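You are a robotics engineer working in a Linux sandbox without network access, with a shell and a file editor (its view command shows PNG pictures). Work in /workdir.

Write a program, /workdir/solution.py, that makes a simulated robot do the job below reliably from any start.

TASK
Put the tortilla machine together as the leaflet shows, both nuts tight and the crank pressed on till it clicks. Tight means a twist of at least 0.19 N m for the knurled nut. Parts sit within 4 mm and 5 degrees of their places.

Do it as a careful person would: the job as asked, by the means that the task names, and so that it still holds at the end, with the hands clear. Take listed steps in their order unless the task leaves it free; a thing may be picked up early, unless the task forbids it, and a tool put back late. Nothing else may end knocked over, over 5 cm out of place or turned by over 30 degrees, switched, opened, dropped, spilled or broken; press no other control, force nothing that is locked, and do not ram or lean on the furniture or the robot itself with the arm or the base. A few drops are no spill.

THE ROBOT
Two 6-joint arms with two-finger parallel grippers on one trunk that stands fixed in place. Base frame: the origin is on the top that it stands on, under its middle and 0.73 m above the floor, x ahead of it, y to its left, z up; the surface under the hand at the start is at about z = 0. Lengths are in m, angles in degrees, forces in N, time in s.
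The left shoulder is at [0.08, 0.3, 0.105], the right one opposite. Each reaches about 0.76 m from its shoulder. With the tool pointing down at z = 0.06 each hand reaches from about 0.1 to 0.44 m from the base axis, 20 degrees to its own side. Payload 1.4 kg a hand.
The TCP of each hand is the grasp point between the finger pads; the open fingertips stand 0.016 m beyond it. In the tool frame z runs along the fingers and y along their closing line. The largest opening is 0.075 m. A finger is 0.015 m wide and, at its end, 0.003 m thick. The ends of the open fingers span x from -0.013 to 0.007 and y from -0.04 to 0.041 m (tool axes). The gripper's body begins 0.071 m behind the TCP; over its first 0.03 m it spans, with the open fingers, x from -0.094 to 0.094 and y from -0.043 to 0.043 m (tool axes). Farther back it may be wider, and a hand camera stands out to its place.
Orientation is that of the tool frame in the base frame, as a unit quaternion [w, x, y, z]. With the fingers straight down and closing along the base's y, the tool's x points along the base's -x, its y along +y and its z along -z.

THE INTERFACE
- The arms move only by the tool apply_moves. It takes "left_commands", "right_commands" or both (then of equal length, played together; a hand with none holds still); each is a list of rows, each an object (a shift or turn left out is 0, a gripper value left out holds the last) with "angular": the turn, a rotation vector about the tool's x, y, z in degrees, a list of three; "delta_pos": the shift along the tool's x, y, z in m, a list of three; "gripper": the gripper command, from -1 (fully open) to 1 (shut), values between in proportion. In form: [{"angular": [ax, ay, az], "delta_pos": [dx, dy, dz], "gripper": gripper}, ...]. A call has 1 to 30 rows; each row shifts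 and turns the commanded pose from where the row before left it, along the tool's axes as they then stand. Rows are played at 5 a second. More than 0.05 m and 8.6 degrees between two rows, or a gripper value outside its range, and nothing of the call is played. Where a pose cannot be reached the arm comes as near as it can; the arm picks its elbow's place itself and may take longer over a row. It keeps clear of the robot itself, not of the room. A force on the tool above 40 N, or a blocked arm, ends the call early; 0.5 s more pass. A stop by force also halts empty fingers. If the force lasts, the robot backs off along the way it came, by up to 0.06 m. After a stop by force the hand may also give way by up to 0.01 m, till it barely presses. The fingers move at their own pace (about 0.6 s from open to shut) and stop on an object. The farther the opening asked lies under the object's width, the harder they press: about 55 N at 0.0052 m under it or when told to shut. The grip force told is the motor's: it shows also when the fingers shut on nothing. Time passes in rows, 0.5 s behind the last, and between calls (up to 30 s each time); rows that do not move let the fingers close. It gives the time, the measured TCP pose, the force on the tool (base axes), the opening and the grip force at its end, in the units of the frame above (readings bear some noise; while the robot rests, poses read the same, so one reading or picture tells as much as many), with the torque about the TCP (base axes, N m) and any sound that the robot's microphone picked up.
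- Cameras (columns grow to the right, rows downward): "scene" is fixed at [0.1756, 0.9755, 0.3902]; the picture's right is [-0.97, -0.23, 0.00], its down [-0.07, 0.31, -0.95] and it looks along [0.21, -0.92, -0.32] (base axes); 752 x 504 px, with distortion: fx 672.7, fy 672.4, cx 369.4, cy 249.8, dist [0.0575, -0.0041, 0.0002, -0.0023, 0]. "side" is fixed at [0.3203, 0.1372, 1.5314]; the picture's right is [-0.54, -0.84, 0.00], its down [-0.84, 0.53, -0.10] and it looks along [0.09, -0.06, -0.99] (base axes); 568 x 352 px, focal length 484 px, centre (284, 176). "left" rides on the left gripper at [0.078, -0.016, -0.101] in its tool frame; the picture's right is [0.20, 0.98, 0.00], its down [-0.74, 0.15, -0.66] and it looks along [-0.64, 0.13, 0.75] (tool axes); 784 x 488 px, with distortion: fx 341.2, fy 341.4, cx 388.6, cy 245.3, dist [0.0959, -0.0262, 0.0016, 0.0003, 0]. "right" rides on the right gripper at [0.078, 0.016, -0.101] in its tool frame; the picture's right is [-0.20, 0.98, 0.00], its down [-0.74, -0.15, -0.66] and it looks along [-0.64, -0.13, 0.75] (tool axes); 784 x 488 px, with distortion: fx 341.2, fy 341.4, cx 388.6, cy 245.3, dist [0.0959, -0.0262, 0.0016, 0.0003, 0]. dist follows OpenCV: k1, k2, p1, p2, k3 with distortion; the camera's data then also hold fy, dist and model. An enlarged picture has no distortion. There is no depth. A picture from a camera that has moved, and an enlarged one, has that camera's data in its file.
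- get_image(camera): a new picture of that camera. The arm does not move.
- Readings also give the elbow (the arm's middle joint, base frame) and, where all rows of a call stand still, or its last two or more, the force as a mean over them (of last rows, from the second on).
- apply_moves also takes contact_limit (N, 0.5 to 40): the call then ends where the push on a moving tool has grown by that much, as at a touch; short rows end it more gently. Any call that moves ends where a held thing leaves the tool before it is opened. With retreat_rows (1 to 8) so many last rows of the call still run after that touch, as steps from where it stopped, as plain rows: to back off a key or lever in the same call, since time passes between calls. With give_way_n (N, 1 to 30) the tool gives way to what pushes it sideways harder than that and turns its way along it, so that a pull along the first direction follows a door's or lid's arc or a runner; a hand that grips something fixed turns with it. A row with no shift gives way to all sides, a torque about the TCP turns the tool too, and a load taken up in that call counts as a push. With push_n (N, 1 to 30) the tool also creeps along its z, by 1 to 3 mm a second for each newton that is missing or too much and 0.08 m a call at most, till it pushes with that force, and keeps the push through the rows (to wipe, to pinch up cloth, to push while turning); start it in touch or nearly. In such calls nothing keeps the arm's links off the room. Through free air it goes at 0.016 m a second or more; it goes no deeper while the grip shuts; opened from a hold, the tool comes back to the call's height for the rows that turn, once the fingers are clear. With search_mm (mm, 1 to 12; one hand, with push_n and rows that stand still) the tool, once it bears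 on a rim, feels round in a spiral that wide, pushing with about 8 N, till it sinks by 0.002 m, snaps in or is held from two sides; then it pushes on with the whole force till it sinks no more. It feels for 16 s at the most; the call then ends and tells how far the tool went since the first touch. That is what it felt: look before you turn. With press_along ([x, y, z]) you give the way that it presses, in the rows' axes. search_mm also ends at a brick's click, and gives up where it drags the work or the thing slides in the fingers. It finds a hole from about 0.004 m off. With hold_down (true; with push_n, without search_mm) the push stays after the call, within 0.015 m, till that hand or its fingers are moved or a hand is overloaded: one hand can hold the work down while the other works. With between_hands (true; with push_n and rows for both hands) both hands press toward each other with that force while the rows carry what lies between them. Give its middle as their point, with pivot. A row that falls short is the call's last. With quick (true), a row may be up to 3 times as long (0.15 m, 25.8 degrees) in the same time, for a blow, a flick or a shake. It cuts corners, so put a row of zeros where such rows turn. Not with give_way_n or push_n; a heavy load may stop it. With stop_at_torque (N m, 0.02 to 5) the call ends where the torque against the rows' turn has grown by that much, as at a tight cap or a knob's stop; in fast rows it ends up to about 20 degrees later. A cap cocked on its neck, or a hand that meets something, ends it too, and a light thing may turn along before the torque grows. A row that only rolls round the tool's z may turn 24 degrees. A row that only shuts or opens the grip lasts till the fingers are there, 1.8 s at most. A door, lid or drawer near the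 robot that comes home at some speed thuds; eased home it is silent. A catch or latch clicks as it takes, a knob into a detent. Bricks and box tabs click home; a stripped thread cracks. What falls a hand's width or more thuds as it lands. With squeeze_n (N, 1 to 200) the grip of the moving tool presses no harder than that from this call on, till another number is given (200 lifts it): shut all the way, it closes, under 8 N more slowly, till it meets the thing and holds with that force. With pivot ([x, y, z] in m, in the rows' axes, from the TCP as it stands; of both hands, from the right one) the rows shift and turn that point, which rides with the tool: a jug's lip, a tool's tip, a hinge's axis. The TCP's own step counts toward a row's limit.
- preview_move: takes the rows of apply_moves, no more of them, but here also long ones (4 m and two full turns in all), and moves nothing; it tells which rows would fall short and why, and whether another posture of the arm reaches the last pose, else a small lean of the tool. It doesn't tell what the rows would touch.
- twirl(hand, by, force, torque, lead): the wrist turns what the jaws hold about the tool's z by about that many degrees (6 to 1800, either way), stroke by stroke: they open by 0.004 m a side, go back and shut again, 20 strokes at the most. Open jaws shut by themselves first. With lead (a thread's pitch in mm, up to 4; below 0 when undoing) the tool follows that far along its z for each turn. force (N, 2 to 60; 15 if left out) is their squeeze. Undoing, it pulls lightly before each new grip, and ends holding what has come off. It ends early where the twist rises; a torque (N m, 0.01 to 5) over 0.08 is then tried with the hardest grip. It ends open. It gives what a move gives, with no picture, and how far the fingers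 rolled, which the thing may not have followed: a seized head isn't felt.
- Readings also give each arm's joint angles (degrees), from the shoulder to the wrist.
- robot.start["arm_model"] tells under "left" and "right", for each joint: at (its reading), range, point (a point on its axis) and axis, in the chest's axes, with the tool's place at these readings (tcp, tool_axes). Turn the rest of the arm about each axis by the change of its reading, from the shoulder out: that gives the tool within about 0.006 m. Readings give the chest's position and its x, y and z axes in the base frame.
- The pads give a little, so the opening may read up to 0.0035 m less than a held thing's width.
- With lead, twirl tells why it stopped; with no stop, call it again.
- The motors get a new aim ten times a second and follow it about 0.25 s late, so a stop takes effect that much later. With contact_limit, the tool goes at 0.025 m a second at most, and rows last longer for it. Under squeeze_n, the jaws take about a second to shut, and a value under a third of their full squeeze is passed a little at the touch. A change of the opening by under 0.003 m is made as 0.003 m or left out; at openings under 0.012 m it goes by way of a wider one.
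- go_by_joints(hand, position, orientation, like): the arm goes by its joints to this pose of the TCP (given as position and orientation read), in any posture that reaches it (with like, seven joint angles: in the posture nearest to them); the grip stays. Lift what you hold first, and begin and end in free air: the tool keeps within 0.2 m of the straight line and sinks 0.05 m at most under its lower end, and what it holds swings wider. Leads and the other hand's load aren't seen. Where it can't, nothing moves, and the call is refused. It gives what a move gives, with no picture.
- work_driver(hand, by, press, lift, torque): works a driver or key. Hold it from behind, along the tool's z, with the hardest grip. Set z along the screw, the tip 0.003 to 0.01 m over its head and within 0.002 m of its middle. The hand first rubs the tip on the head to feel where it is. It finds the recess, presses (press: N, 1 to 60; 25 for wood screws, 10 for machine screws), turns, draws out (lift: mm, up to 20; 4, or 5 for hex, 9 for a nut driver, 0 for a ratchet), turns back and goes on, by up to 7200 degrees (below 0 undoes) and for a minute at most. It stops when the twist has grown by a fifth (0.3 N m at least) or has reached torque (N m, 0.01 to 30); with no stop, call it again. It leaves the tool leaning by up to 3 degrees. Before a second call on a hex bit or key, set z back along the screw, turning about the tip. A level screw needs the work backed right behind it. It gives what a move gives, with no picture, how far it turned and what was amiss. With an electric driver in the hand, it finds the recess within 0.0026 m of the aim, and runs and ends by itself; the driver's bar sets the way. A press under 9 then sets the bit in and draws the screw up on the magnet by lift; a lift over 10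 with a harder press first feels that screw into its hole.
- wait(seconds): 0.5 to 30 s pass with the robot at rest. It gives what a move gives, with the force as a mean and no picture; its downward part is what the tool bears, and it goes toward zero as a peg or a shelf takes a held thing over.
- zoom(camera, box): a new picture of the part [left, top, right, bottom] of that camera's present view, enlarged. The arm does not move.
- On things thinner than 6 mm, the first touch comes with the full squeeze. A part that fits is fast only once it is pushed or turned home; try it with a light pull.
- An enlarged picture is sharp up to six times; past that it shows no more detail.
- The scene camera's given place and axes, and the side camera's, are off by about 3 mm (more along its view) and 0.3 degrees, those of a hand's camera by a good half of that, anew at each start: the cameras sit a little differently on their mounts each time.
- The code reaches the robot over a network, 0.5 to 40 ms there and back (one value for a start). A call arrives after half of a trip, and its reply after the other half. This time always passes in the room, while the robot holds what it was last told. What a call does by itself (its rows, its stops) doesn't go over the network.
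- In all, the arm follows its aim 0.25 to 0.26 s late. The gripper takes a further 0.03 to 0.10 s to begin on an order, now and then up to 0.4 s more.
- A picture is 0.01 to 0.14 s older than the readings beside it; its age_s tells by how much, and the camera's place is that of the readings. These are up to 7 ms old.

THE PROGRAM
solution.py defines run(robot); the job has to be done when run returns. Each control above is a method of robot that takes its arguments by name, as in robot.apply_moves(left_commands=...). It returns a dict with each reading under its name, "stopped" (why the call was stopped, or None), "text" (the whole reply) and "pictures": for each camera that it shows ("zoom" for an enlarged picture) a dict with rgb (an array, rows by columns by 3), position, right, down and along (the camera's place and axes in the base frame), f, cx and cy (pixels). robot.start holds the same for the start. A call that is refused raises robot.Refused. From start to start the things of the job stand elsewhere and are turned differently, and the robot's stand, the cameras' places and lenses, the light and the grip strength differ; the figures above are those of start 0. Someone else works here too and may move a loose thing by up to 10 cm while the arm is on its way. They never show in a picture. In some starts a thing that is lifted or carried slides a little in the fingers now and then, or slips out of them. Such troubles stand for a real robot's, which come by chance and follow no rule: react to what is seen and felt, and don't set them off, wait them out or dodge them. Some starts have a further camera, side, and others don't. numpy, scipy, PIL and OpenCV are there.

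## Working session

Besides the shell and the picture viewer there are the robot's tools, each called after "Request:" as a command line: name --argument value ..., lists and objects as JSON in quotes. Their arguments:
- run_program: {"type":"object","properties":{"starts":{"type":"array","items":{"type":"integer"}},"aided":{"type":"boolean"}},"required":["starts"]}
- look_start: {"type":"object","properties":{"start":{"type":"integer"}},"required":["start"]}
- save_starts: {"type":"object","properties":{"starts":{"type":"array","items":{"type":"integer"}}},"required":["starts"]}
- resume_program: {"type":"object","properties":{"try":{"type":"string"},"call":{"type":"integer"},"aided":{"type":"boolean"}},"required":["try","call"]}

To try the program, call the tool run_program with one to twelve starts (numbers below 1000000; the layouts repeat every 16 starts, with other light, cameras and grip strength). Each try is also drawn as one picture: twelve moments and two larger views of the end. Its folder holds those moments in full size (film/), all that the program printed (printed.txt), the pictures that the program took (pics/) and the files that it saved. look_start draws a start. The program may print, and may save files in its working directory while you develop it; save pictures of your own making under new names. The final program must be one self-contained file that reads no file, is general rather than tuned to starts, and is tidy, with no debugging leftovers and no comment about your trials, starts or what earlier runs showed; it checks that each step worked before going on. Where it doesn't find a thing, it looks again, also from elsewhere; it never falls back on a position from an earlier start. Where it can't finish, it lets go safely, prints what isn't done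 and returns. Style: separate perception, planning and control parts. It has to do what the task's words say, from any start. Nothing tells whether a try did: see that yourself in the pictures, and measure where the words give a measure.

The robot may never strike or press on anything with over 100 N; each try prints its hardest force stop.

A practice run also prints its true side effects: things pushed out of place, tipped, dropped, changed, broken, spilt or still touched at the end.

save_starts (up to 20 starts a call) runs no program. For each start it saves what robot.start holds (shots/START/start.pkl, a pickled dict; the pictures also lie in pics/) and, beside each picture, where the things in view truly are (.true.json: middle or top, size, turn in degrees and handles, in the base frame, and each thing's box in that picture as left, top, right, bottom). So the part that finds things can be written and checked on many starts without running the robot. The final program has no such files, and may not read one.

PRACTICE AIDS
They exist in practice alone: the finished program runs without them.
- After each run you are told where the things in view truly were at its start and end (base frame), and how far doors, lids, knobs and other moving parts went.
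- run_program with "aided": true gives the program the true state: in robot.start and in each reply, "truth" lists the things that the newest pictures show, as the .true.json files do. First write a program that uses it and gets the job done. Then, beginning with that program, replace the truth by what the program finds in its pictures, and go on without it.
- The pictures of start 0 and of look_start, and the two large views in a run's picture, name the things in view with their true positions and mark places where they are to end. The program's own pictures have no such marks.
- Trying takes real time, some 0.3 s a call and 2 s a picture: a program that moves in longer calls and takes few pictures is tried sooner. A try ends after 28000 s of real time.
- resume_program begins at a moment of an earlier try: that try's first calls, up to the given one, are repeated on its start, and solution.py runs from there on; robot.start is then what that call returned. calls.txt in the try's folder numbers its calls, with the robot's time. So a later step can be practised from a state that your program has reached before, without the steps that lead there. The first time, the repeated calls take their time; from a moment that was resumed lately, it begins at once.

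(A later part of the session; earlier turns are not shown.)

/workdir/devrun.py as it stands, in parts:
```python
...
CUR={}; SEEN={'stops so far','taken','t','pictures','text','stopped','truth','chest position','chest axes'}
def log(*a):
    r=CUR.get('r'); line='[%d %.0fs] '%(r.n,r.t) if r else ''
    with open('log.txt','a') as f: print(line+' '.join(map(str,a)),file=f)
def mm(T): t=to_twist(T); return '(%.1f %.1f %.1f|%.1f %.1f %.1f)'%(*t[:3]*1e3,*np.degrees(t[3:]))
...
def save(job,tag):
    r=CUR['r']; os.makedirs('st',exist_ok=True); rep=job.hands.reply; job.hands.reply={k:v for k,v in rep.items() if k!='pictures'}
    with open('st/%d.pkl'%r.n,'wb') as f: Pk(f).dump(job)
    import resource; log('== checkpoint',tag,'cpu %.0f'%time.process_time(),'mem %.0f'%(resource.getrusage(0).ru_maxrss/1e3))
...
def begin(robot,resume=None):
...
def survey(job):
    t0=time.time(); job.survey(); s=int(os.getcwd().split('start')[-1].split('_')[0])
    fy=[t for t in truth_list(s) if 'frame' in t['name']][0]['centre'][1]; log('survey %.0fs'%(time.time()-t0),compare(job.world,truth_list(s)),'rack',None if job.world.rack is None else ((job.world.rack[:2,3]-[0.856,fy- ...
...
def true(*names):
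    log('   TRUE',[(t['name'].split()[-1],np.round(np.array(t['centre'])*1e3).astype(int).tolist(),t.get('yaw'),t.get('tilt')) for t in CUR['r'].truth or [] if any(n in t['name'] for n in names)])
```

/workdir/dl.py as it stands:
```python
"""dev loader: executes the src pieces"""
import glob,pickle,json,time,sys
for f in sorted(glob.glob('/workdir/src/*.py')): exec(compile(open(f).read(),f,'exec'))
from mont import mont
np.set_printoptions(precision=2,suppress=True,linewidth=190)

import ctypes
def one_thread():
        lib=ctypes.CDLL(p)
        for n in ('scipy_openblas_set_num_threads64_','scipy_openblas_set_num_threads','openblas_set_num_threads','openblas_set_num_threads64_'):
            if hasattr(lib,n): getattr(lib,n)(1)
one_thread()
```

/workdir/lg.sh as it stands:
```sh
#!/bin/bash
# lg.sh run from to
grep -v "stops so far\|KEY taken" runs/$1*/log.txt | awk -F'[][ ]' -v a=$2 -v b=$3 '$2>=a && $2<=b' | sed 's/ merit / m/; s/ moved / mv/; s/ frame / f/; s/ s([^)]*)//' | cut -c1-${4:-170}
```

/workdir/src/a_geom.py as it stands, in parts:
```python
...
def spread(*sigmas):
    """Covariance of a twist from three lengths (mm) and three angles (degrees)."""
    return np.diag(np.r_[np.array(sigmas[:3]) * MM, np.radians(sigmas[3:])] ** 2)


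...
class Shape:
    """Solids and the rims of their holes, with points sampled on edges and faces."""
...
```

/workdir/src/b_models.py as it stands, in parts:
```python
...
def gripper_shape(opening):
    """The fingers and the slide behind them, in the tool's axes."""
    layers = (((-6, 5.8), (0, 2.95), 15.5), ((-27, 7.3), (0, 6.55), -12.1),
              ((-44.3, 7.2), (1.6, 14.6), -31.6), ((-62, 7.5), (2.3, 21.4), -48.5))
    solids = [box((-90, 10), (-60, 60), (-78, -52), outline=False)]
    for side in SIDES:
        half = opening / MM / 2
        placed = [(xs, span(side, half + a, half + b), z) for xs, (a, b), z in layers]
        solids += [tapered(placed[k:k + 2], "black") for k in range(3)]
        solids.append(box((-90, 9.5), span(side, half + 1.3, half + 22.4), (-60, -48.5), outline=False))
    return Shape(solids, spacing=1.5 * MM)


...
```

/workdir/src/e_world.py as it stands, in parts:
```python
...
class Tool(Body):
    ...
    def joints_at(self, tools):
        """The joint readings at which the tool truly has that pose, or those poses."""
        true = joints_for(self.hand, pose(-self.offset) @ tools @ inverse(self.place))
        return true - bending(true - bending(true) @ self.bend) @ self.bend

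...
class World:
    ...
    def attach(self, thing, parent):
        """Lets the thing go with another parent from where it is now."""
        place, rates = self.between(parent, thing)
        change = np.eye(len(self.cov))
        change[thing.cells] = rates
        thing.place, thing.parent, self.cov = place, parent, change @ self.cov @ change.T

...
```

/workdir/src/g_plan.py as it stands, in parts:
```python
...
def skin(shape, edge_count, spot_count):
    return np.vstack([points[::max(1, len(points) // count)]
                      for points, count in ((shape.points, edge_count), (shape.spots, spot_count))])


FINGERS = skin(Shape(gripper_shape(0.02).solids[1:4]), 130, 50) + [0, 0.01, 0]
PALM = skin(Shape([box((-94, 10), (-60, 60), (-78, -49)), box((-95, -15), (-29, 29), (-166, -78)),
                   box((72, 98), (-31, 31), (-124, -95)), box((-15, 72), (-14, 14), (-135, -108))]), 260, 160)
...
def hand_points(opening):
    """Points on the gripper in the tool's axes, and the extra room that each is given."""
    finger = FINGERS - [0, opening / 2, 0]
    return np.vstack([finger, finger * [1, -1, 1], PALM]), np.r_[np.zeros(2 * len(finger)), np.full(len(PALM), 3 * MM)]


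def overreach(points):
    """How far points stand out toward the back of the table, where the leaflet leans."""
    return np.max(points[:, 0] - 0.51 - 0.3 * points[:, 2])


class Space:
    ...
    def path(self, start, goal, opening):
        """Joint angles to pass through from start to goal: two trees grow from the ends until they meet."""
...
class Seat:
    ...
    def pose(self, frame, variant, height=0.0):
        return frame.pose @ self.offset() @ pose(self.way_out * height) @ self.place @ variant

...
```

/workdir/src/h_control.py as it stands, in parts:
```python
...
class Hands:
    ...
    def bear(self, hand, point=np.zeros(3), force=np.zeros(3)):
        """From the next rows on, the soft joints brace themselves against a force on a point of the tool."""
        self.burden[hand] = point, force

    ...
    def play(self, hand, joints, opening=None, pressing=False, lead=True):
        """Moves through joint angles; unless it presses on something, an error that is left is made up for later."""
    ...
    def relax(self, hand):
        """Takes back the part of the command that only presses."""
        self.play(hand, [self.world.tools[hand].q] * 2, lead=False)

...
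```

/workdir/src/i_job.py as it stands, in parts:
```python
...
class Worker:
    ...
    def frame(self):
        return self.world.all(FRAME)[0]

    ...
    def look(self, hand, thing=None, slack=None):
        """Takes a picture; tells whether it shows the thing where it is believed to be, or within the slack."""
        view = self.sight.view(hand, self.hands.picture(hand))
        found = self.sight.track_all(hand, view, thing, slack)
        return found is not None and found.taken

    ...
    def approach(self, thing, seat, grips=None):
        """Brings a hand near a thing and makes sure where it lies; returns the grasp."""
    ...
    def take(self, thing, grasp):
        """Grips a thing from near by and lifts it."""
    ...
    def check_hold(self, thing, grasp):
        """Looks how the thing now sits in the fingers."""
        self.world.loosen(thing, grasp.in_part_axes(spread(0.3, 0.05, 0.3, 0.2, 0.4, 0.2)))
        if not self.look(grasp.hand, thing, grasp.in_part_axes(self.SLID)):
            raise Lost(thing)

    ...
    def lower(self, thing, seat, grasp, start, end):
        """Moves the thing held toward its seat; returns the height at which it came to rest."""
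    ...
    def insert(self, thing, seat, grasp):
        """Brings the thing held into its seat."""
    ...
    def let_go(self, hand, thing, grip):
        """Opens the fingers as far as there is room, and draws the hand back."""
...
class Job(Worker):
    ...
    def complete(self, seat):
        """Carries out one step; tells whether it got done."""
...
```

View /workdir/v/a.jpg

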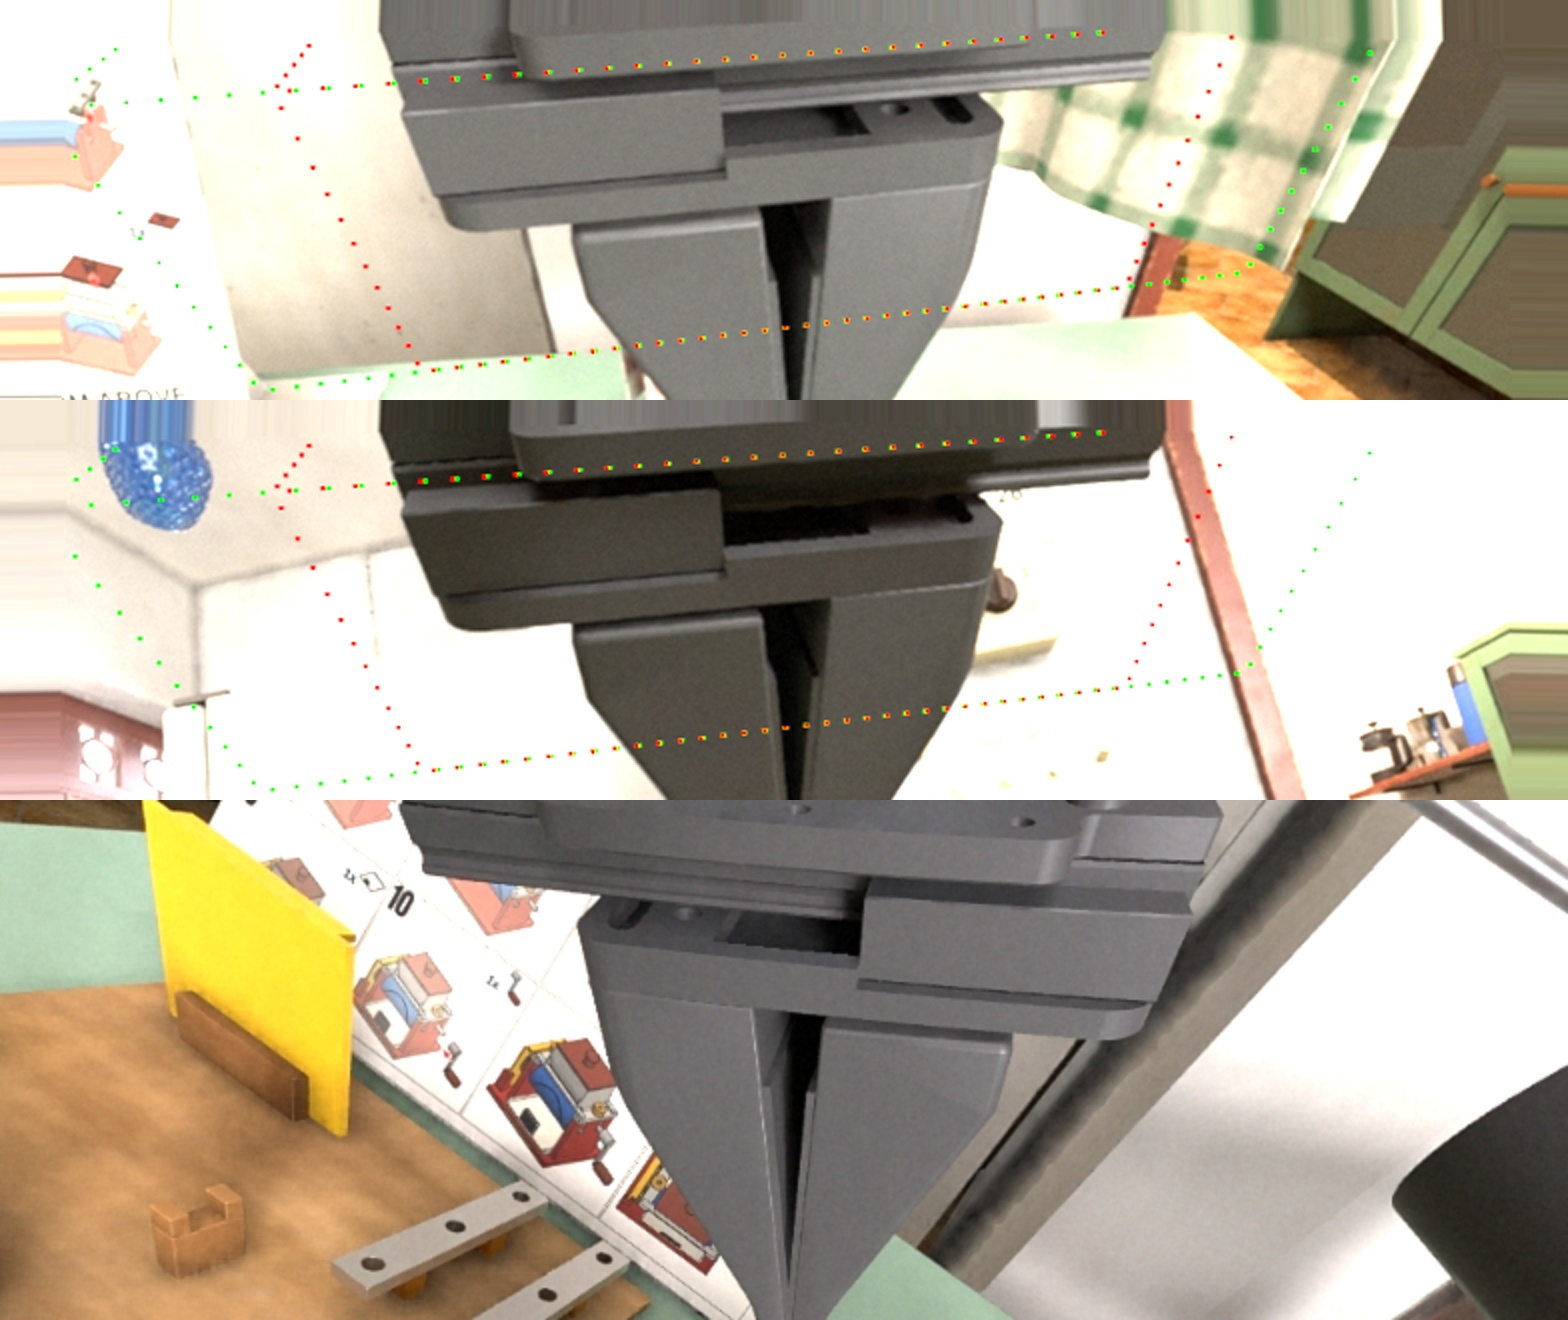

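```bash
cd /workdir && cat > sub.py <<'E'
def sub(p,a,b):
    p='/workdir/'+p; s=open(p).read(); assert s.count(a)==1,(p,a,s.count(a)); open(p,'w').write(s.replace(a,b))
def between(p,a,b,new):
    p='/workdir/'+p; s=open(p).read(); i=s.index(a); j=s.index(b,i); open(p,'w').write(s[:i]+new+s[j:])
E
python - <<'E'
from sub import *
g='src/g_plan.py'
sub(g,"PALM = skin(Shape([box((-94, 10), (-60, 60), (-78, -49)),","CARRIAGE = skin(Shape([box((-94, 10), (-23, 0), (-71, -49))]), 36, 1)\nPALM = skin(Shape([box((-94, 10), (-43, 43), (-78, -49)),")
between(g,"    finger = FINGERS - [0","\n\ndef overreach","""    jaw = np.vstack([FINGERS, CARRIAGE]) - [0, opening / 2, 0]
    margins = np.r_[np.zeros(len(FINGERS)), np.full(len(CARRIAGE), 3 * MM)]
    return np.vstack([jaw, jaw * [1, -1, 1], PALM]), np.r_[margins, margins, np.full(len(PALM), 3 * MM)]
""")
sub('src/b_models.py',"solids = [box((-90, 10), (-60, 60), (-78, -52), outline=False)]","solids = [box((-90, 10), (-44, 44), (-78, -52), outline=False)]")
sub('src/b_models.py',"half + 22.4), (-60, -48.5), outline","half + 22.4), (-71, -48.5), outline")
E
(python t14.py 0 1 2 3 4 5 6 7 crank > v/a.txt & python t14.py 8 9 10 11 12 13 14 15 crank > v/b.txt; wait); cat v/a.txt v/b.txt | grep -v start
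```

```text
  crank        r c1.5 rel0.0 w5 at [ 20 -23  10] z [ 0. -0. -1.] [ 0.  0. -1.] sl 34 10 room 4.5 9.2 over -113 2 0s
  crank        r c1.5 rel0.0 w5 at [ 20 -23  10] z [ 0.  0. -1.] [ 0.  0. -1.] sl 32 10 room 4.5 9.2 over -72 6 0s
  crank        r c2.0 rel0.0 w5 at [ 18 -23  10] z [ 0.2  0.  -1. ] [ 0.2  0.  -1. ] sl 44 11 room 3.2 7.0 over -133 4 0s
  crank        r c1.9 rel0.0 w5 at [ 21 -23  10] z [-0.2 -0.  -1. ] [ 0.1  0.  -1. ] sl 23 10 room 3.9 9.5 over -66 3 0s
  crank        r c1.4 rel0.0 w5 at [ 20 -23  10] z [ 0. -0. -1.] [ 0.  0. -1.] sl 33 13 room 4.5 9.2 over -96 3 0s
  crank        r c1.5 rel0.0 w5 at [ 20 -23  10] z [ 0. -0. -1.] [ 0.  0. -1.] sl 33 10 room 4.5 9.2 over -84 3 0s
  crank        r c1.9 rel0.0 w5 at [ 20 -23  10] z [ 0.  0. -1.] [ 0.  0. -1.] sl 27 15 room 4.5 6.7 over -53 3 0s
  crank        r c1.5 rel0.0 w5 at [ 20 -23  10] z [ 0. -0. -1.] [ 0.  0. -1.] sl 34 10 room 4.5 9.2 over -101 2 0s
  crank        r c2.0 rel0.0 w5 at [ 18 -23  10] z [ 0.2 -0.  -1. ] [ 0.2  0.  -1. ] sl 44 22 room 3.2 7.0 over -120 2 0s
  crank        r c1.5 rel0.0 w5 at [ 20 -23  10] z [ 0. -0. -1.] [ 0.  0. -1.] sl 33 10 room 4.5 9.2 over -97 4 0s
  crank        r c1.5 rel0.0 w5 at [ 20 -23  10] z [ 0. -0. -1.] [ 0.  0. -1.] sl 34 10 room 4.5 9.2 over -101 3 0s
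  crank        r c2.0 rel0.0 w5 at [ 18 -23  10] z [ 0.2  0.  -1. ] [ 0.2  0.  -1. ] sl 44 11 room 3.2 7.0 over -135 4 0s
  crank        r c2.0 rel0.0 w5 at [ 18 -23  10] z [ 0.2 -0.  -1. ] [ 0.2  0.  -1. ] sl 43 11 room 3.2 7.0 over -112 3 0s
  crank        r c1.5 rel0.0 w5 at [ 20 -23  10] z [ 0. -0. -1.] [ 0.  0. -1.] sl 32 10 room 4.5 9.2 over -77 2 0s
  crank        r c1.9 rel0.0 w5 at [ 20 -23  10] z [ 0.  0. -1.] [ 0.  0. -1.] sl 29 15 room 4.5 6.7 over -93 3 0s
  crank        r c2.0 rel0.0 w5 at [ 18 -23  10] z [ 0.2  0.  -1. ] [ 0.2  0.  -1. ] sl 42 25 room 3.2 7.0 over -90 2 0s
```

```bash
cd /workdir && cat > solution.py <<'E'
import sys; sys.path.insert(0,'/workdir')
from devrun import *
@guarded
def run(robot):
    job=begin(robot); survey(job); CUR['limit']=330
    w,hands=job.world,job.hands
    job.complete(job.seats[0]); save(job,'white')
    seat=job.seats[-1]; thing=w.all(CRANK)[0]
    grasp=job.approach(thing,seat); job.grasp=grasp; job.take(thing,grasp); job.insert(thing,seat,grasp); save(job,'inserted')
    hand=grasp.hand; tool=w.tools[hand]; true('crank','white','frame')
    goal=job.goal(thing,seat,grasp,-2*MM); q=tool.joints_at(goal); way=job.frame.pose[:3,1]; forces=[]
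    for force in range(2,33,2):
        hands.bear(hand,thing.place[:3,3],-force*way-thing.kind.weight*EZ); hands.play(hand,[q]*2,pressing=True,lead=False); forces.append(force)
        d=pose(goal[:3,3])
        log(' press',force,mm(pose((tool.pose-goal)[:3,3],tool.pose[:3,:3]@goal[:3,:3].T)),hands.reply[hand+'_contact_force'],hands.reply[hand+'_wrist_torque'],'%.1f'%(tool.opening*1e3))
        heard='click' in hands.reply['text'].lower(); far=(tool.pose-goal)[:3,3]@way>12*MM
        if force%6==0 or heard or far: job.check_hold(thing,grasp); true('crank','white','frame')
        if heard or far: log(hands.reply['text']); break
    for force in forces[::-3][1:]+[0]:
        hands.bear(hand,thing.place[:3,3],-force*way-thing.kind.weight*EZ); hands.play(hand,[tool.q if far else q],pressing=True,lead=False)
    hands.relax(hand); job.check_hold(thing,grasp); true('crank','white','frame'); save(job,'pressed')
    w.attach(thing,job.frame); job.let_go(hand,thing,grasp.grip); job.look(hand,thing,spread(2,3,2,3,25,3)); true('crank','white')
    robot.wait(seconds=3); job.look(hand); true('crank','white')
E
```

```text
(no output)
```

Request:
run_program --starts '[2,4,6,9]' --aided true

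```text
start 2: the program ran to its end; ended at 178 s after 111 calls; force stops 0; side effects: tm crank is still touched; picture: runs/023_start2/film.png
truly, at the start (base frame, m): tortilla machine frame middle [0.325, 0.145, 0.062], turned -90.0 degrees; white roller middle [0.375, 0.453, 0.035], turned -180.0 degrees; blue roller middle [0.295, 0.464, 0.035], turned -180.0 degrees; bearing bar middle [0.44, 0.34, 0.022], turned -90.0 degrees; bearing bar middle [0.44, 0.288, 0.022], turned -90.0 degrees; gear guard middle [0.469, 0.485, 0.058], turned 0.0 degrees; dough hopper middle [0.439, -0.089, 0.034], turned -85.0 degrees; hopper lid middle [0.515, -0.275, 0.024], turned -19.0 degrees; tortilla slide middle [0.312, -0.092, 0.023], turned -85.0 degrees; knurled nut middle [0.345, 0.3, 0.016], turned -90.0 degrees; knurled nut middle [0.227, 0.408, 0.008], turned 83.0 degrees; machine crank middle [0.327, -0.249, 0.018], turned 5.0 degrees; parts board middle [0.374, -0.162, 0.004], turned -85.0 degrees; pot cloth middle [0.656, -0.334, 0.222], its own corners [[0.739, -0.252, 0.134], [0.563, -0.382, 0.12], [0.57, -0.412, 0.143], [0.751, -0.277, 0.127]], 14% lying open; parts board middle [0.38, 0.415, 0.02], turned -90.0 degrees; second towel arm middle [0.657, -0.206, 0.28], turned to 77.0 degrees (shut 0.0, open 122.0)
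truly, at the end (base frame, m): tortilla machine frame middle [0.325, 0.145, 0.062], turned -90.0 degrees; white roller middle [0.348, 0.124, 0.08], turned 0.0 degrees; blue roller middle [0.295, 0.464, 0.035], turned -180.0 degrees; bearing bar middle [0.44, 0.34, 0.022], turned -90.0 degrees; bearing bar middle [0.44, 0.288, 0.022], turned -90.0 degrees; gear guard middle [0.469, 0.485, 0.058], turned 0.0 degrees; dough hopper middle [0.439, -0.089, 0.034], turned -85.0 degrees; hopper lid middle [0.515, -0.275, 0.024], turned -19.0 degrees; tortilla slide middle [0.312, -0.092, 0.023], turned -85.0 degrees; knurled nut middle [0.345, 0.3, 0.016], turned -90.0 degrees; knurled nut middle [0.227, 0.408, 0.008], turned 83.0 degrees; machine crank middle [0.373, 0.011, 0.087], turned 0.0 degrees; parts board middle [0.374, -0.162, 0.004], turned -85.0 degrees; parts board middle [0.38, 0.415, 0.02], turned -90.0 degrees; glass cloth middle [0.665, -0.092, 0.151], its own corners [[0.763, -0.155, 0.049], [0.587, -0.017, 0.047], [0.576, -0.029, 0.05], [0.745, -0.17, 0.05]], 13% lying open; tortilla machine leaflet middle [0.619, 0.422, 0.133], turned -90.0 degrees
truly, parts that move: second towel arm turns from 0 (shut) to 122 (open) degrees: 77 at the start, 77 to 77 on the way, 77 at the end

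start 4: the program ran to its end; ended at 174 s after 112 calls; force stops 0; side effects: tm crank is still touched; picture: runs/023_start4/film.png
truly, at the start (base frame, m): tortilla machine frame middle [0.325, -0.005, 0.062], turned -90.0 degrees; white roller middle [0.375, 0.303, 0.035], turned -180.0 degrees; blue roller middle [0.295, 0.314, 0.035], turned -180.0 degrees; bearing bar middle [0.44, 0.19, 0.022], turned -90.0 degrees; bearing bar middle [0.44, 0.138, 0.022], turned -90.0 degrees; gear guard middle [0.469, 0.335, 0.058], turned 0.0 degrees; dough hopper middle [0.471, -0.251, 0.034], turned -96.0 degrees; hopper lid middle [0.431, -0.46, 0.025], turned 90.0 degrees; tortilla slide middle [0.345, -0.23, 0.023], turned -96.0 degrees; knurled nut middle [0.446, 0.249, 0.016], turned 143.0 degrees; knurled nut middle [0.236, 0.229, 0.008], turned -120.0 degrees; machine crank middle [0.331, -0.387, 0.018], turned -6.0 degrees; parts board middle [0.38, 0.265, 0.02], turned -90.0 degrees; parts board middle [0.393, -0.31, 0.004], turned -96.0 degrees; tortilla machine leaflet middle [0.62, 0.242, 0.133], turned -90.0 degrees; glass cloth middle [0.665, -0.242, 0.151], its own corners [[0.763, -0.305, 0.049], [0.587, -0.167, 0.047], [0.576, -0.179, 0.05], [0.745, -0.32, 0.05]], 13% lying open
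truly, at the end (base frame, m): tortilla machine frame middle [0.325, -0.005, 0.062], turned -90.0 degrees; white roller middle [0.348, -0.026, 0.08], turned 0.0 degrees; blue roller middle [0.295, 0.314, 0.035], turned -180.0 degrees; bearing bar middle [0.44, 0.19, 0.022], turned -90.0 degrees; bearing bar middle [0.44, 0.138, 0.022], turned -90.0 degrees; gear guard middle [0.469, 0.335, 0.058], turned 0.0 degrees; dough hopper middle [0.471, -0.251, 0.034], turned -96.0 degrees; hopper lid middle [0.431, -0.46, 0.025], turned 90.0 degrees; tortilla slide middle [0.345, -0.23, 0.023], turned -96.0 degrees; knurled nut middle [0.446, 0.249, 0.016], turned 143.0 degrees; knurled nut middle [0.236, 0.229, 0.008], turned -120.0 degrees; machine crank middle [0.373, -0.138, 0.086], turned 0.0 degrees; parts board middle [0.393, -0.31, 0.004], turned -96.0 degrees; parts board middle [0.38, 0.265, 0.02], turned -90.0 degrees; glass cloth middle [0.665, -0.242, 0.151], its own corners [[0.763, -0.305, 0.049], [0.587, -0.167, 0.047], [0.576, -0.179, 0.05], [0.745, -0.32, 0.05]], 13% lying open; lowest towel arm middle [0.694, -0.265, 0.25], turned to 42.0 degrees (shut 0.0, open 122.0)
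truly, parts that move: second towel arm turns from 0 (shut) to 122 (open) degrees: 77 at the start, 77 to 77 on the way, 77 at the end; lowest towel arm turns from 0 (shut) to 122 (open) degrees: 42 at the start, 42 to 42 on the way, 42 at the end

start 6: the program ran to its end; ended at 194 s after 128 calls; force stops 0; side effects: none; picture: runs/023_start6/film.png
truly, at the start (base frame, m): tortilla machine frame middle [0.325, -0.055, 0.062], turned -90.0 degrees; white roller middle [0.375, 0.253, 0.035], turned -180.0 degrees; blue roller middle [0.295, 0.264, 0.035], turned -180.0 degrees; bearing bar middle [0.44, 0.14, 0.022], turned -90.0 degrees; bearing bar middle [0.463, 0.06, 0.018], turned -37.0 degrees; gear guard middle [0.469, 0.285, 0.058], turned 0.0 degrees; dough hopper middle [0.509, -0.26, 0.033], turned 93.0 degrees; hopper lid middle [0.488, -0.516, 0.025], turned 171.0 degrees; tortilla slide middle [0.353, -0.321, 0.023], turned -82.0 degrees; knurled nut middle [0.428, 0.274, 0.016], turned 168.0 degrees; knurled nut middle [0.289, 0.1, 0.016], turned -90.0 degrees; machine crank middle [0.378, -0.478, 0.018], turned 8.0 degrees; parts board middle [0.38, 0.215, 0.02], turned -90.0 degrees; parts board middle [0.42, -0.388, 0.004], turned -82.0 degrees; tortilla machine leaflet middle [0.623, 0.184, 0.133], turned -90.0 degrees; glass cloth middle [0.665, -0.292, 0.151], its own corners [[0.763, -0.355, 0.049], [0.587, -0.217, 0.047], [0.576, -0.229, 0.05], [0.745, -0.37, 0.05]], 13% lying open
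truly, at the end (base frame, m): tortilla machine frame middle [0.325, -0.047, 0.062], turned -89.0 degrees; white roller middle [0.349, -0.066, 0.08], turned -179.0 degrees; blue roller middle [0.295, 0.264, 0.035], turned -180.0 degrees; bearing bar middle [0.44, 0.14, 0.022], turned -90.0 degrees; bearing bar middle [0.463, 0.06, 0.018], turned -37.0 degrees; gear guard middle [0.469, 0.285, 0.058], turned 0.0 degrees; dough hopper middle [0.509, -0.26, 0.033], turned 93.0 degrees; hopper lid middle [0.488, -0.516, 0.025], turned 171.0 degrees; tortilla slide middle [0.353, -0.321, 0.023], turned -82.0 degrees; knurled nut middle [0.428, 0.274, 0.016], turned 168.0 degrees; machine crank middle [0.351, -0.179, 0.054], turned -180.0 degrees; parts board middle [0.42, -0.388, 0.004], turned -82.0 degrees; parts board middle [0.38, 0.215, 0.02], turned -90.0 degrees; glass cloth middle [0.665, -0.292, 0.151], its own corners [[0.763, -0.355, 0.049], [0.587, -0.217, 0.047], [0.576, -0.229, 0.05], [0.745, -0.37, 0.05]], 13% lying open; lowest towel arm middle [0.694, -0.315, 0.25], turned to 42.0 degrees (shut 0.0, open 122.0); second towel arm middle [0.657, -0.406, 0.28], turned to 77.0 degrees (shut 0.0, open 122.0)
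truly, parts that move: second towel arm turns from 0 (shut) to 122 (open) degrees: 77 at the start, 77 to 77 on the way, 77 at the end; lowest towel arm turns from 0 (shut) to 122 (open) degrees: 42 at the start, 42 to 42 on the way, 42 at the end

start 9: the program ran to its end; ended at 196 s after 121 calls; force stops 0; side effects: tm crank is still touched; picture: runs/023_start9/film.png
truly, at the start (base frame, m): tortilla machine frame middle [0.325, 0.045, 0.062], turned -90.0 degrees; white roller middle [0.375, 0.353, 0.035], turned -180.0 degrees; blue roller middle [0.295, 0.364, 0.035], turned -180.0 degrees; bearing bar middle [0.427, 0.308, 0.022], turned -1.0 degrees; bearing bar middle [0.44, 0.188, 0.022], turned -90.0 degrees; gear guard middle [0.469, 0.385, 0.058], turned 0.0 degrees; dough hopper middle [0.471, -0.13, 0.033], turned 92.0 degrees; hopper lid middle [0.497, -0.362, 0.025], turned 48.0 degrees; tortilla slide middle [0.332, -0.172, 0.023], turned -92.0 degrees; knurled nut middle [0.469, 0.279, 0.016], turned 105.0 degrees; knurled nut middle [0.289, 0.2, 0.016], turned -90.0 degrees; machine crank middle [0.329, -0.33, 0.018], turned -2.0 degrees; parts board middle [0.38, 0.315, 0.02], turned -90.0 degrees; parts board middle [0.386, -0.249, 0.004], turned -92.0 degrees; tortilla machine leaflet middle [0.621, 0.279, 0.133], turned -91.0 degrees; glass cloth middle [0.665, -0.192, 0.151], its own corners [[0.763, -0.255, 0.049], [0.587, -0.117, 0.047], [0.576, -0.129, 0.05], [0.745, -0.27, 0.05]], 13% lying open
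truly, at the end (base frame, m): tortilla machine frame middle [0.325, 0.048, 0.062], turned -89.0 degrees; white roller middle [0.348, 0.027, 0.08], turned 1.0 degrees; blue roller middle [0.295, 0.364, 0.035], turned -180.0 degrees; bearing bar middle [0.427, 0.308, 0.022], turned -1.0 degrees; bearing bar middle [0.44, 0.188, 0.022], turned -90.0 degrees; gear guard middle [0.469, 0.385, 0.058], turned 0.0 degrees; dough hopper middle [0.471, -0.13, 0.033], turned 92.0 degrees; hopper lid middle [0.497, -0.362, 0.025], turned 48.0 degrees; tortilla slide middle [0.332, -0.172, 0.023], turned -92.0 degrees; knurled nut middle [0.469, 0.279, 0.016], turned 105.0 degrees; knurled nut middle [0.289, 0.2, 0.016], turned -90.0 degrees; machine crank middle [0.376, -0.085, 0.081], turned 1.0 degrees; parts board middle [0.386, -0.249, 0.004], turned -92.0 degrees; parts board middle [0.38, 0.315, 0.02], turned -90.0 degrees; glass cloth middle [0.665, -0.192, 0.151], its own corners [[0.763, -0.255, 0.049], [0.587, -0.117, 0.047], [0.576, -0.129, 0.05], [0.745, -0.27, 0.05]], 13% lying open; lowest towel arm middle [0.694, -0.215, 0.25], turned to 42.0 degrees (shut 0.0, open 122.0)
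truly, parts that move: second towel arm turns from 0 (shut) to 122 (open) degrees: 77 at the start, 77 to 77 on the way, 77 at the end; lowest towel arm turns from 0 (shut) to 122 (open) degrees: 42 at the start, 42 to 42 on the way, 42 at the end
```

```bash
cd /workdir && ./lg.sh 023_start6 60 200 175; for s in 2 4; do echo; ./lg.sh 023_start$s 80 200 150 | head -24; done
```

```text
[60 116s]  look l white roller m0.54  mv(0.2 0.1 -0.2|-0.1 -0.2 -0.0) at (23.1 -1.0 112.0|-0.3 -0.1 -0.1) f0.68
[67 123s]  lower 31.0->-1.0: 1.4 [ 2. -4. -0.]
[69 124s]  look l white roller m0.59  mv(-0.1 0.1 0.1|0.5 -0.2 0.1) at (23.4 -0.7 81.1|0.1 -0.2 0.2) f0.69
[72 127s]  look l white roller m0.70  mv(-0.0 -0.1 0.0|0.1 -1.9 0.2) at (23.4 -0.7 81.1|0.2 -2.1 0.4) f0.71
[72 127s] == checkpoint white cpu 67 mem 599
[75 136s]  look r crank m0.72  mv(-0.4 0.9 1.1|0.0 0.1 -0.1) at (22.7 -382.8 17.9|0.2 -0.4 8.0) f-0.00
[77 137s]  look r crank m0.67  mv(0.1 -0.0 -0.1|-0.2 0.1 -0.0) at (22.8 -382.8 17.8|0.0 -0.3 8.0) f-0.00
[77 137s] approach crank right c1.8 rel0.0 w4.8 (19.5 -22.8 10.0|0.0 180.0 0.0)
[80 142s]  fingers r 0.0 -> 4.1 F 55.6
[82 144s]  look r crank m0.75  mv(0.3 -1.2 3.1|-0.1 0.1 0.6) at (22.6 -383.9 47.7|0.1 0.3 8.6) f-0.00
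[85 155s]  look r crank m0.67  mv(0.9 -2.2 -0.8|-0.4 -0.3 -0.0) at (25.1 -120.6 79.5|-1.1 -0.9 0.2) f0.73
[88 158s]  look r crank m0.69  mv(-0.0 0.7 0.2|0.0 0.1 0.2) at (24.6 -105.4 79.7|-0.1 0.0 0.6) f0.68
[92 162s]  lower 17.0->-1.0: -0.6 [-1. -1. -1.]
[94 163s]  look r crank m0.63  mv(0.6 -0.4 -0.0|0.1 0.0 0.1) at (24.4 -88.8 79.1|-0.3 -0.0 0.1) f0.53
[94 163s] == checkpoint inserted cpu 71 mem 599
[94 163s]    TRUE [('frame', [325, -55, 62], -90.0, 0), ('roller', [348, -73, 80], -180.0, 90), ('crank', [374, -188, 80], 0.0, 90)]
[95 164s]  press 2 (1.4 1.3 -0.5|0.4 -0.1 -0.2) [0.9, -1.7, -0.6] [0.0, 0.01, 0.04] 4.1
[96 165s]  press 4 (0.8 2.1 -0.3|0.5 0.0 -0.3) [-1.0, -4.9, -0.9] [-0.11, 0.0, 0.07] 4.1
[97 166s]  press 6 (0.9 2.7 -0.3|0.6 0.0 -0.3) [-1.4, -5.7, -1.9] [-0.1, 0.02, 0.12] 4.1
[98 166s]  look r crank m0.62  mv(-0.2 -1.9 -0.1|-0.5 0.1 -0.1) at (24.3 -85.7 79.3|0.2 0.1 -0.1) f0.61
[98 166s]    TRUE [('frame', [325, -55, 62], -90.0, 0), ('roller', [348, -72, 80], 180.0, 90), ('crank', [374, -186, 80], 0.0, 90)]
[99 168s]  press 8 (0.7 1.4 -0.1|0.3 0.0 -0.5) [0.4, -7.3, -0.5] [-0.14, 0.02, 0.12] 4.1
[100 169s]  press 10 (0.6 2.2 -0.3|0.4 0.0 -0.5) [1.8, -8.5, -1.3] [-0.18, 0.02, 0.16] 4.2
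[101 170s]  press 12 (0.6 2.7 0.1|0.6 0.0 -0.5) [4.3, -7.9, -0.4] [-0.35, 0.05, 0.26] 4.2
[102 170s]  look r crank m0.64  mv(0.0 -1.9 -0.6|-0.4 -0.0 0.1) at (24.2 -85.4 79.4|0.2 0.0 -0.2) f0.62
[102 170s]    TRUE [('frame', [325, -55, 62], -90.0, 0), ('roller', [348, -72, 80], 180.0, 90), ('crank', [374, -185, 80], 0.0, 90)]
[103 171s]  press 14 (0.8 1.6 -0.6|0.2 0.1 -0.6) [-0.2, -11.5, -1.2] [-0.16, 0.05, 0.22] 4.2
[104 172s] SOUND ['heard: snap']
[104 172s] KEY heard snap
[104 172s]  press 16 (0.6 2.7 -0.9|0.4 -0.0 -0.6) [-1.4, -14.6, -1.2] [-0.25, 0.02, 0.29] 4.2
[105 173s]  press 18 (0.5 3.2 -0.7|0.5 -0.0 -0.6) [0.1, -16.4, -0.6] [-0.27, -0.01, 0.31] 4.2
[106 173s]  look r crank m0.64  mv(0.3 -1.3 -0.2|-0.3 -0.1 0.0) at (24.4 -84.6 79.0|0.2 -0.0 -0.2) f0.63
[106 173s]    TRUE [('frame', [325, -55, 62], -90.0, 0), ('roller', [348, -72, 80], 177.0, 90), ('crank', [374, -184, 79], 0.0, 90)]
[107 174s]  press 20 (1.1 2.2 -0.9|0.2 -0.0 -0.6) [-1.5, -19.3, -1.9] [-0.23, 0.0, 0.31] 4.3
[108 175s]  press 22 (0.9 2.6 -0.8|0.5 0.0 -0.8) [0.2, -17.8, -0.3] [-0.42, 0.06, 0.37] 4.3
[109 176s]  press 24 (0.9 3.4 -0.7|0.6 -0.1 -0.8) [1.8, -20.3, 0.2] [-0.41, 0.11, 0.39] 4.3
[110 176s]  look r crank m0.64  mv(0.3 -1.5 -0.4|-0.4 -0.0 0.0) at (24.4 -84.5 79.0|0.0 -0.0 -0.3) f0.63
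[110 176s]    TRUE [('frame', [325, -55, 62], -90.0, 0), ('roller', [348, -72, 80], 177.0, 90), ('crank', [374, -184, 79], 0.0, 90)]
[111 178s]  press 26 (1.2 2.5 -1.0|0.4 -0.1 -0.8) [3.0, -22.3, -0.2] [-0.42, 0.12, 0.45] 4.3
[112 178s]  press 28 (1.1 3.0 -0.9|0.5 -0.1 -0.8) [-1.4, -25.6, -1.7] [-0.41, 0.06, 0.45] 4.3
[113 180s]  press 30 (1.5 4.5 -0.6|0.6 -0.1 -0.8) [-0.7, -26.6, -1.0] [-0.54, -0.06, 0.55] 4.3
[114 180s]  look r crank m0.63  mv(0.3 -2.6 -0.6|-0.3 -0.2 0.2) at (24.9 -84.3 78.8|0.2 -0.3 -0.2) f0.62
[114 180s]    TRUE [('frame', [325, -54, 62], -90.0, 0), ('roller', [349, -71, 80], 70.0, 90), ('crank', [375, -183, 79], 0.0, 90)]
[115 181s]  press 32 (3.0 9.5 -1.0|1.7 -0.8 -0.5) [8.0, -23.6, 2.9] [-0.94, 0.14, 0.73] 4.5
[123 187s]  look r crank m0.64  mv(-2.8 1.7 2.3|1.1 -0.1 -0.6) at (23.9 -87.1 79.8|-0.0 -0.9 -0.1) f0.59
[123 187s]    TRUE [('frame', [325, -47, 62], -89.0, 0), ('roller', [349, -66, 80], 9.0, 90), ('crank', [376, -179, 80], 0.0, 90)]
[123 187s] == checkpoint pressed cpu 73 mem 599
[126 190s]  look r crank m0.09 NOT TAKEN mv(0.0 -0.0 -0.1|0.0 -0.0 -0.0) at (23.9 -87.2 79.7|0.0 -0.9 -0.1) f0.63
[126 190s]    TRUE [('roller', [349, -66, 80], -179.0, 90), ('crank', [351, -179, 54], -180.0, 90)]
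[127 190s]    TRUE [('roller', [349, -66, 80], -179.0, 90), ('crank', [351, -179, 54], -180.0, 90)]

[81 143s]  fingers r 0.0 -> 4.2 F 51.7
[83 145s]  look r crank m0.68  mv(1.2 0.5 -1.1|0.1 -0.3 0.3) at (-26.6 -353.6 42.3|-0.2 -0.1 5.2) f-0.00
[85 150s]  look r crank m0.67  mv(1.4 -1.9 -2.4|-0.2 0.1 0.0) at (24.2 -119.8 78.6|-0.6 -14.9 0.7) f0.70
[89 156s]  look r crank m0.69  mv(-0.3 1.0 -1.0|-0.1 0.0 0.2) at (24.1 -106.1 77.5|-0.1 -15.2 0.6) f0.67
[92 160s]  look r crank m0.70  mv(-0.4 0.3 -0.1|-0.1 -0.0 0.0) at (24.3 -106.4 77.4|0.2 -15.0 0.3) f0.69
[94 162s]  look r crank m0.69  mv(-0.4 -0.1 -0.4|0.3 4.4 -0.1) at (24.2 -107.8 78.7|0.2 -10.5 0.4) f0.69
[98 167s]  lower 17.0->-1.0: -0.6 [-4. -6. -3.]
[100 168s]  look r crank m0.71  mv(1.1 -0.9 -0.9|-0.8 0.7 -0.2) at (25.4 -91.0 79.3|-0.9 -14.5 0.1) f0.69
[100 168s] == checkpoint inserted cpu 68 mem 594
[100 168s]    TRUE [('frame', [325, 145, 62], -90.0, 0), ('roller', [348, 125, 80], -165.0, 90), ('crank', [374, 10, 87], 0.0, 90)]
[101 169s]  press 2 (0.6 2.6 0.2|0.5 -0.0 -0.3) [6.1, 4.6, 1.1] [-0.16, 0.12, 0.07] 4.2
[102 170s]  press 4 (0.4 3.5 -0.4|0.7 0.1 -0.1) [-0.3, -4.0, -1.8] [-0.16, -0.02, -0.01] 4.2
[103 171s]  press 6 (0.4 4.3 -0.1|0.8 -0.0 -0.0) [-1.6, -7.1, -1.9] [-0.19, -0.05, 0.04] 4.2
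[104 171s]  look r crank m0.75  mv(1.0 -2.7 -1.1|-0.8 0.0 0.1) at (26.1 -85.9 78.6|0.1 -15.0 0.2) f0.66
[104 171s]    TRUE [('frame', [325, 145, 62], -90.0, 0), ('roller', [349, 128, 80], 2.0, 90), ('crank', [375, 14, 86], 0.0, 90)]
[105 172s]  press 8 (1.4 2.9 -0.2|0.4 -0.1 -0.2) [-0.6, -8.2, -1.6] [-0.21, 0.02, 0.02] 4.2
[106 174s]  press 10 (1.5 3.6 -0.3|0.6 -0.1 -0.2) [-0.8, -10.0, -1.2] [-0.25, 0.01, 0.07] 4.2
[107 174s]  press 12 (0.9 4.7 0.1|0.8 -0.1 -0.2) [1.7, -9.2, 0.1] [-0.26, -0.01, 0.11] 4.2
[108 174s]  look r crank m0.72  mv(0.1 -2.0 -0.7|-0.5 0.2 0.1) at (25.7 -85.2 78.9|0.1 -14.8 0.2) f0.64
[108 174s]    TRUE [('frame', [325, 145, 62], -90.0, 0), ('roller', [348, 128, 80], 1.0, 90), ('crank', [374, 15, 86], 1.0, 91)]
[109 176s] SOUND ['heard: snap']
[109 176s] KEY heard snap
[109 176s]  press 14 (0.8 4.1 -0.8|0.7 0.0 -0.3) [-3.6, -16.6, -3.8] [-0.29, -0.03, 0.14] 4.2
[110 177s]  press 16 (0.7 4.6 -0.5|0.8 0.0 -0.4) [-1.8, -15.5, 0.0] [-0.29, 0.02, 0.09] 4.4

[81 142s]  look r crank m0.75  mv(0.1 -0.2 0.7|-0.2 0.0 0.4) at (-17.2 -335.5 44.9|-1.1 0.5 -5.6) f-0.00
[83 146s]  look r crank m0.69  mv(-1.5 -0.8 -0.8|-0.2 -0.3 0.3) at (24.8 -118.6 79.7|-0.8 -15.9 0.4) f-0.36
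[86 150s]  look r crank m0.71  mv(1.2 0.6 0.0|-0.1 -0.2 -0.1) at (25.3 -102.2 79.5|-0.3 -15.2 0.2) f-0.24
[89 154s]  look r crank m0.68  mv(-0.4 0.4 0.1|-0.0 -0.0 0.0) at (24.8 -103.2 79.8|0.1 -15.0 0.6) f-0.24
[93 158s]  lower 17.0->-1.0: -0.2 [-1. -2. -2.]
[95 159s]  look r crank m0.71  mv(0.6 -0.9 -1.2|-0.0 0.1 -0.1) at (24.9 -88.2 79.1|-0.0 -14.8 0.6) f0.67
[95 159s] == checkpoint inserted cpu 69 mem 581
[95 159s]    TRUE [('frame', [325, -5, 62], -90.0, 0), ('roller', [349, -24, 80], -180.0, 90), ('crank', [375, -138, 86], 1.0, 90)]
[96 160s]  press 2 (-0.2 1.1 -0.4|0.6 0.0 -0.4) [-0.4, -3.0, -0.8] [-0.02, -0.03, 0.02] 4.1
[97 161s]  press 4 (-0.2 1.8 -0.0|0.7 0.0 -0.2) [-2.8, -4.5, -3.1] [-0.07, -0.07, 0.05] 4.1
[98 162s]  press 6 (-0.0 2.3 0.2|0.8 -0.1 -0.2) [0.5, -5.3, -1.7] [-0.1, -0.07, 0.03] 4.1
[99 162s]  look r crank m0.74  mv(0.9 -3.7 -0.9|-0.4 -0.1 -0.2) at (25.9 -86.1 79.5|0.5 -15.1 0.3) f0.71
[99 162s]    TRUE [('frame', [325, -5, 62], -90.0, 0), ('roller', [349, -22, 80], 1.0, 90), ('crank', [375, -136, 87], 1.0, 90)]
[100 164s]  press 8 (1.4 -0.7 -0.1|0.6 -0.1 -0.4) [-1.6, -7.0, -3.6] [-0.18, -0.13, 0.05] 4.1
[101 165s]  press 10 (1.9 -0.1 0.2|0.5 0.3 -0.3) [-1.8, -9.8, -3.2] [-0.08, -0.06, 0.05] 4.1
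[102 166s]  press 12 (1.7 0.5 -0.2|0.6 0.2 -0.4) [0.6, -10.2, -0.2] [-0.24, -0.04, 0.05] 4.1
[103 166s]  look r crank m0.75  mv(-0.6 -2.1 -0.1|-0.3 0.3 0.1) at (25.9 -85.8 79.4|0.3 -14.6 0.3) f0.71
[103 166s]    TRUE [('frame', [325, -5, 62], -90.0, 0), ('roller', [348, -22, 80], 0.0, 90), ('crank', [375, -135, 86], 1.0, 90)]
[104 167s] SOUND ['heard: snap']
[104 167s] KEY heard snap
[104 167s]  press 14 (1.1 0.2 -0.9|0.6 0.5 -0.5) [-2.4, -14.1, -1.1] [-0.21, -0.04, 0.1] 4.3
[105 168s]  press 16 (1.4 0.5 -0.5|0.7 0.2 -0.5) [1.6, -12.8, 2.0] [-0.38, 0.09, 0.15] 4.3
[106 169s]  press 18 (1.2 1.0 -0.7|0.8 0.2 -0.6) [-1.7, -16.0, -1.7] [-0.29, -0.13, 0.1] 4.3
[107 169s]  look r crank m0.73  mv(-0.7 -1.3 0.2|-0.3 0.0 -0.1) at (25.2 -84.8 79.0|0.6 -14.8 -0.1) f0.71
```

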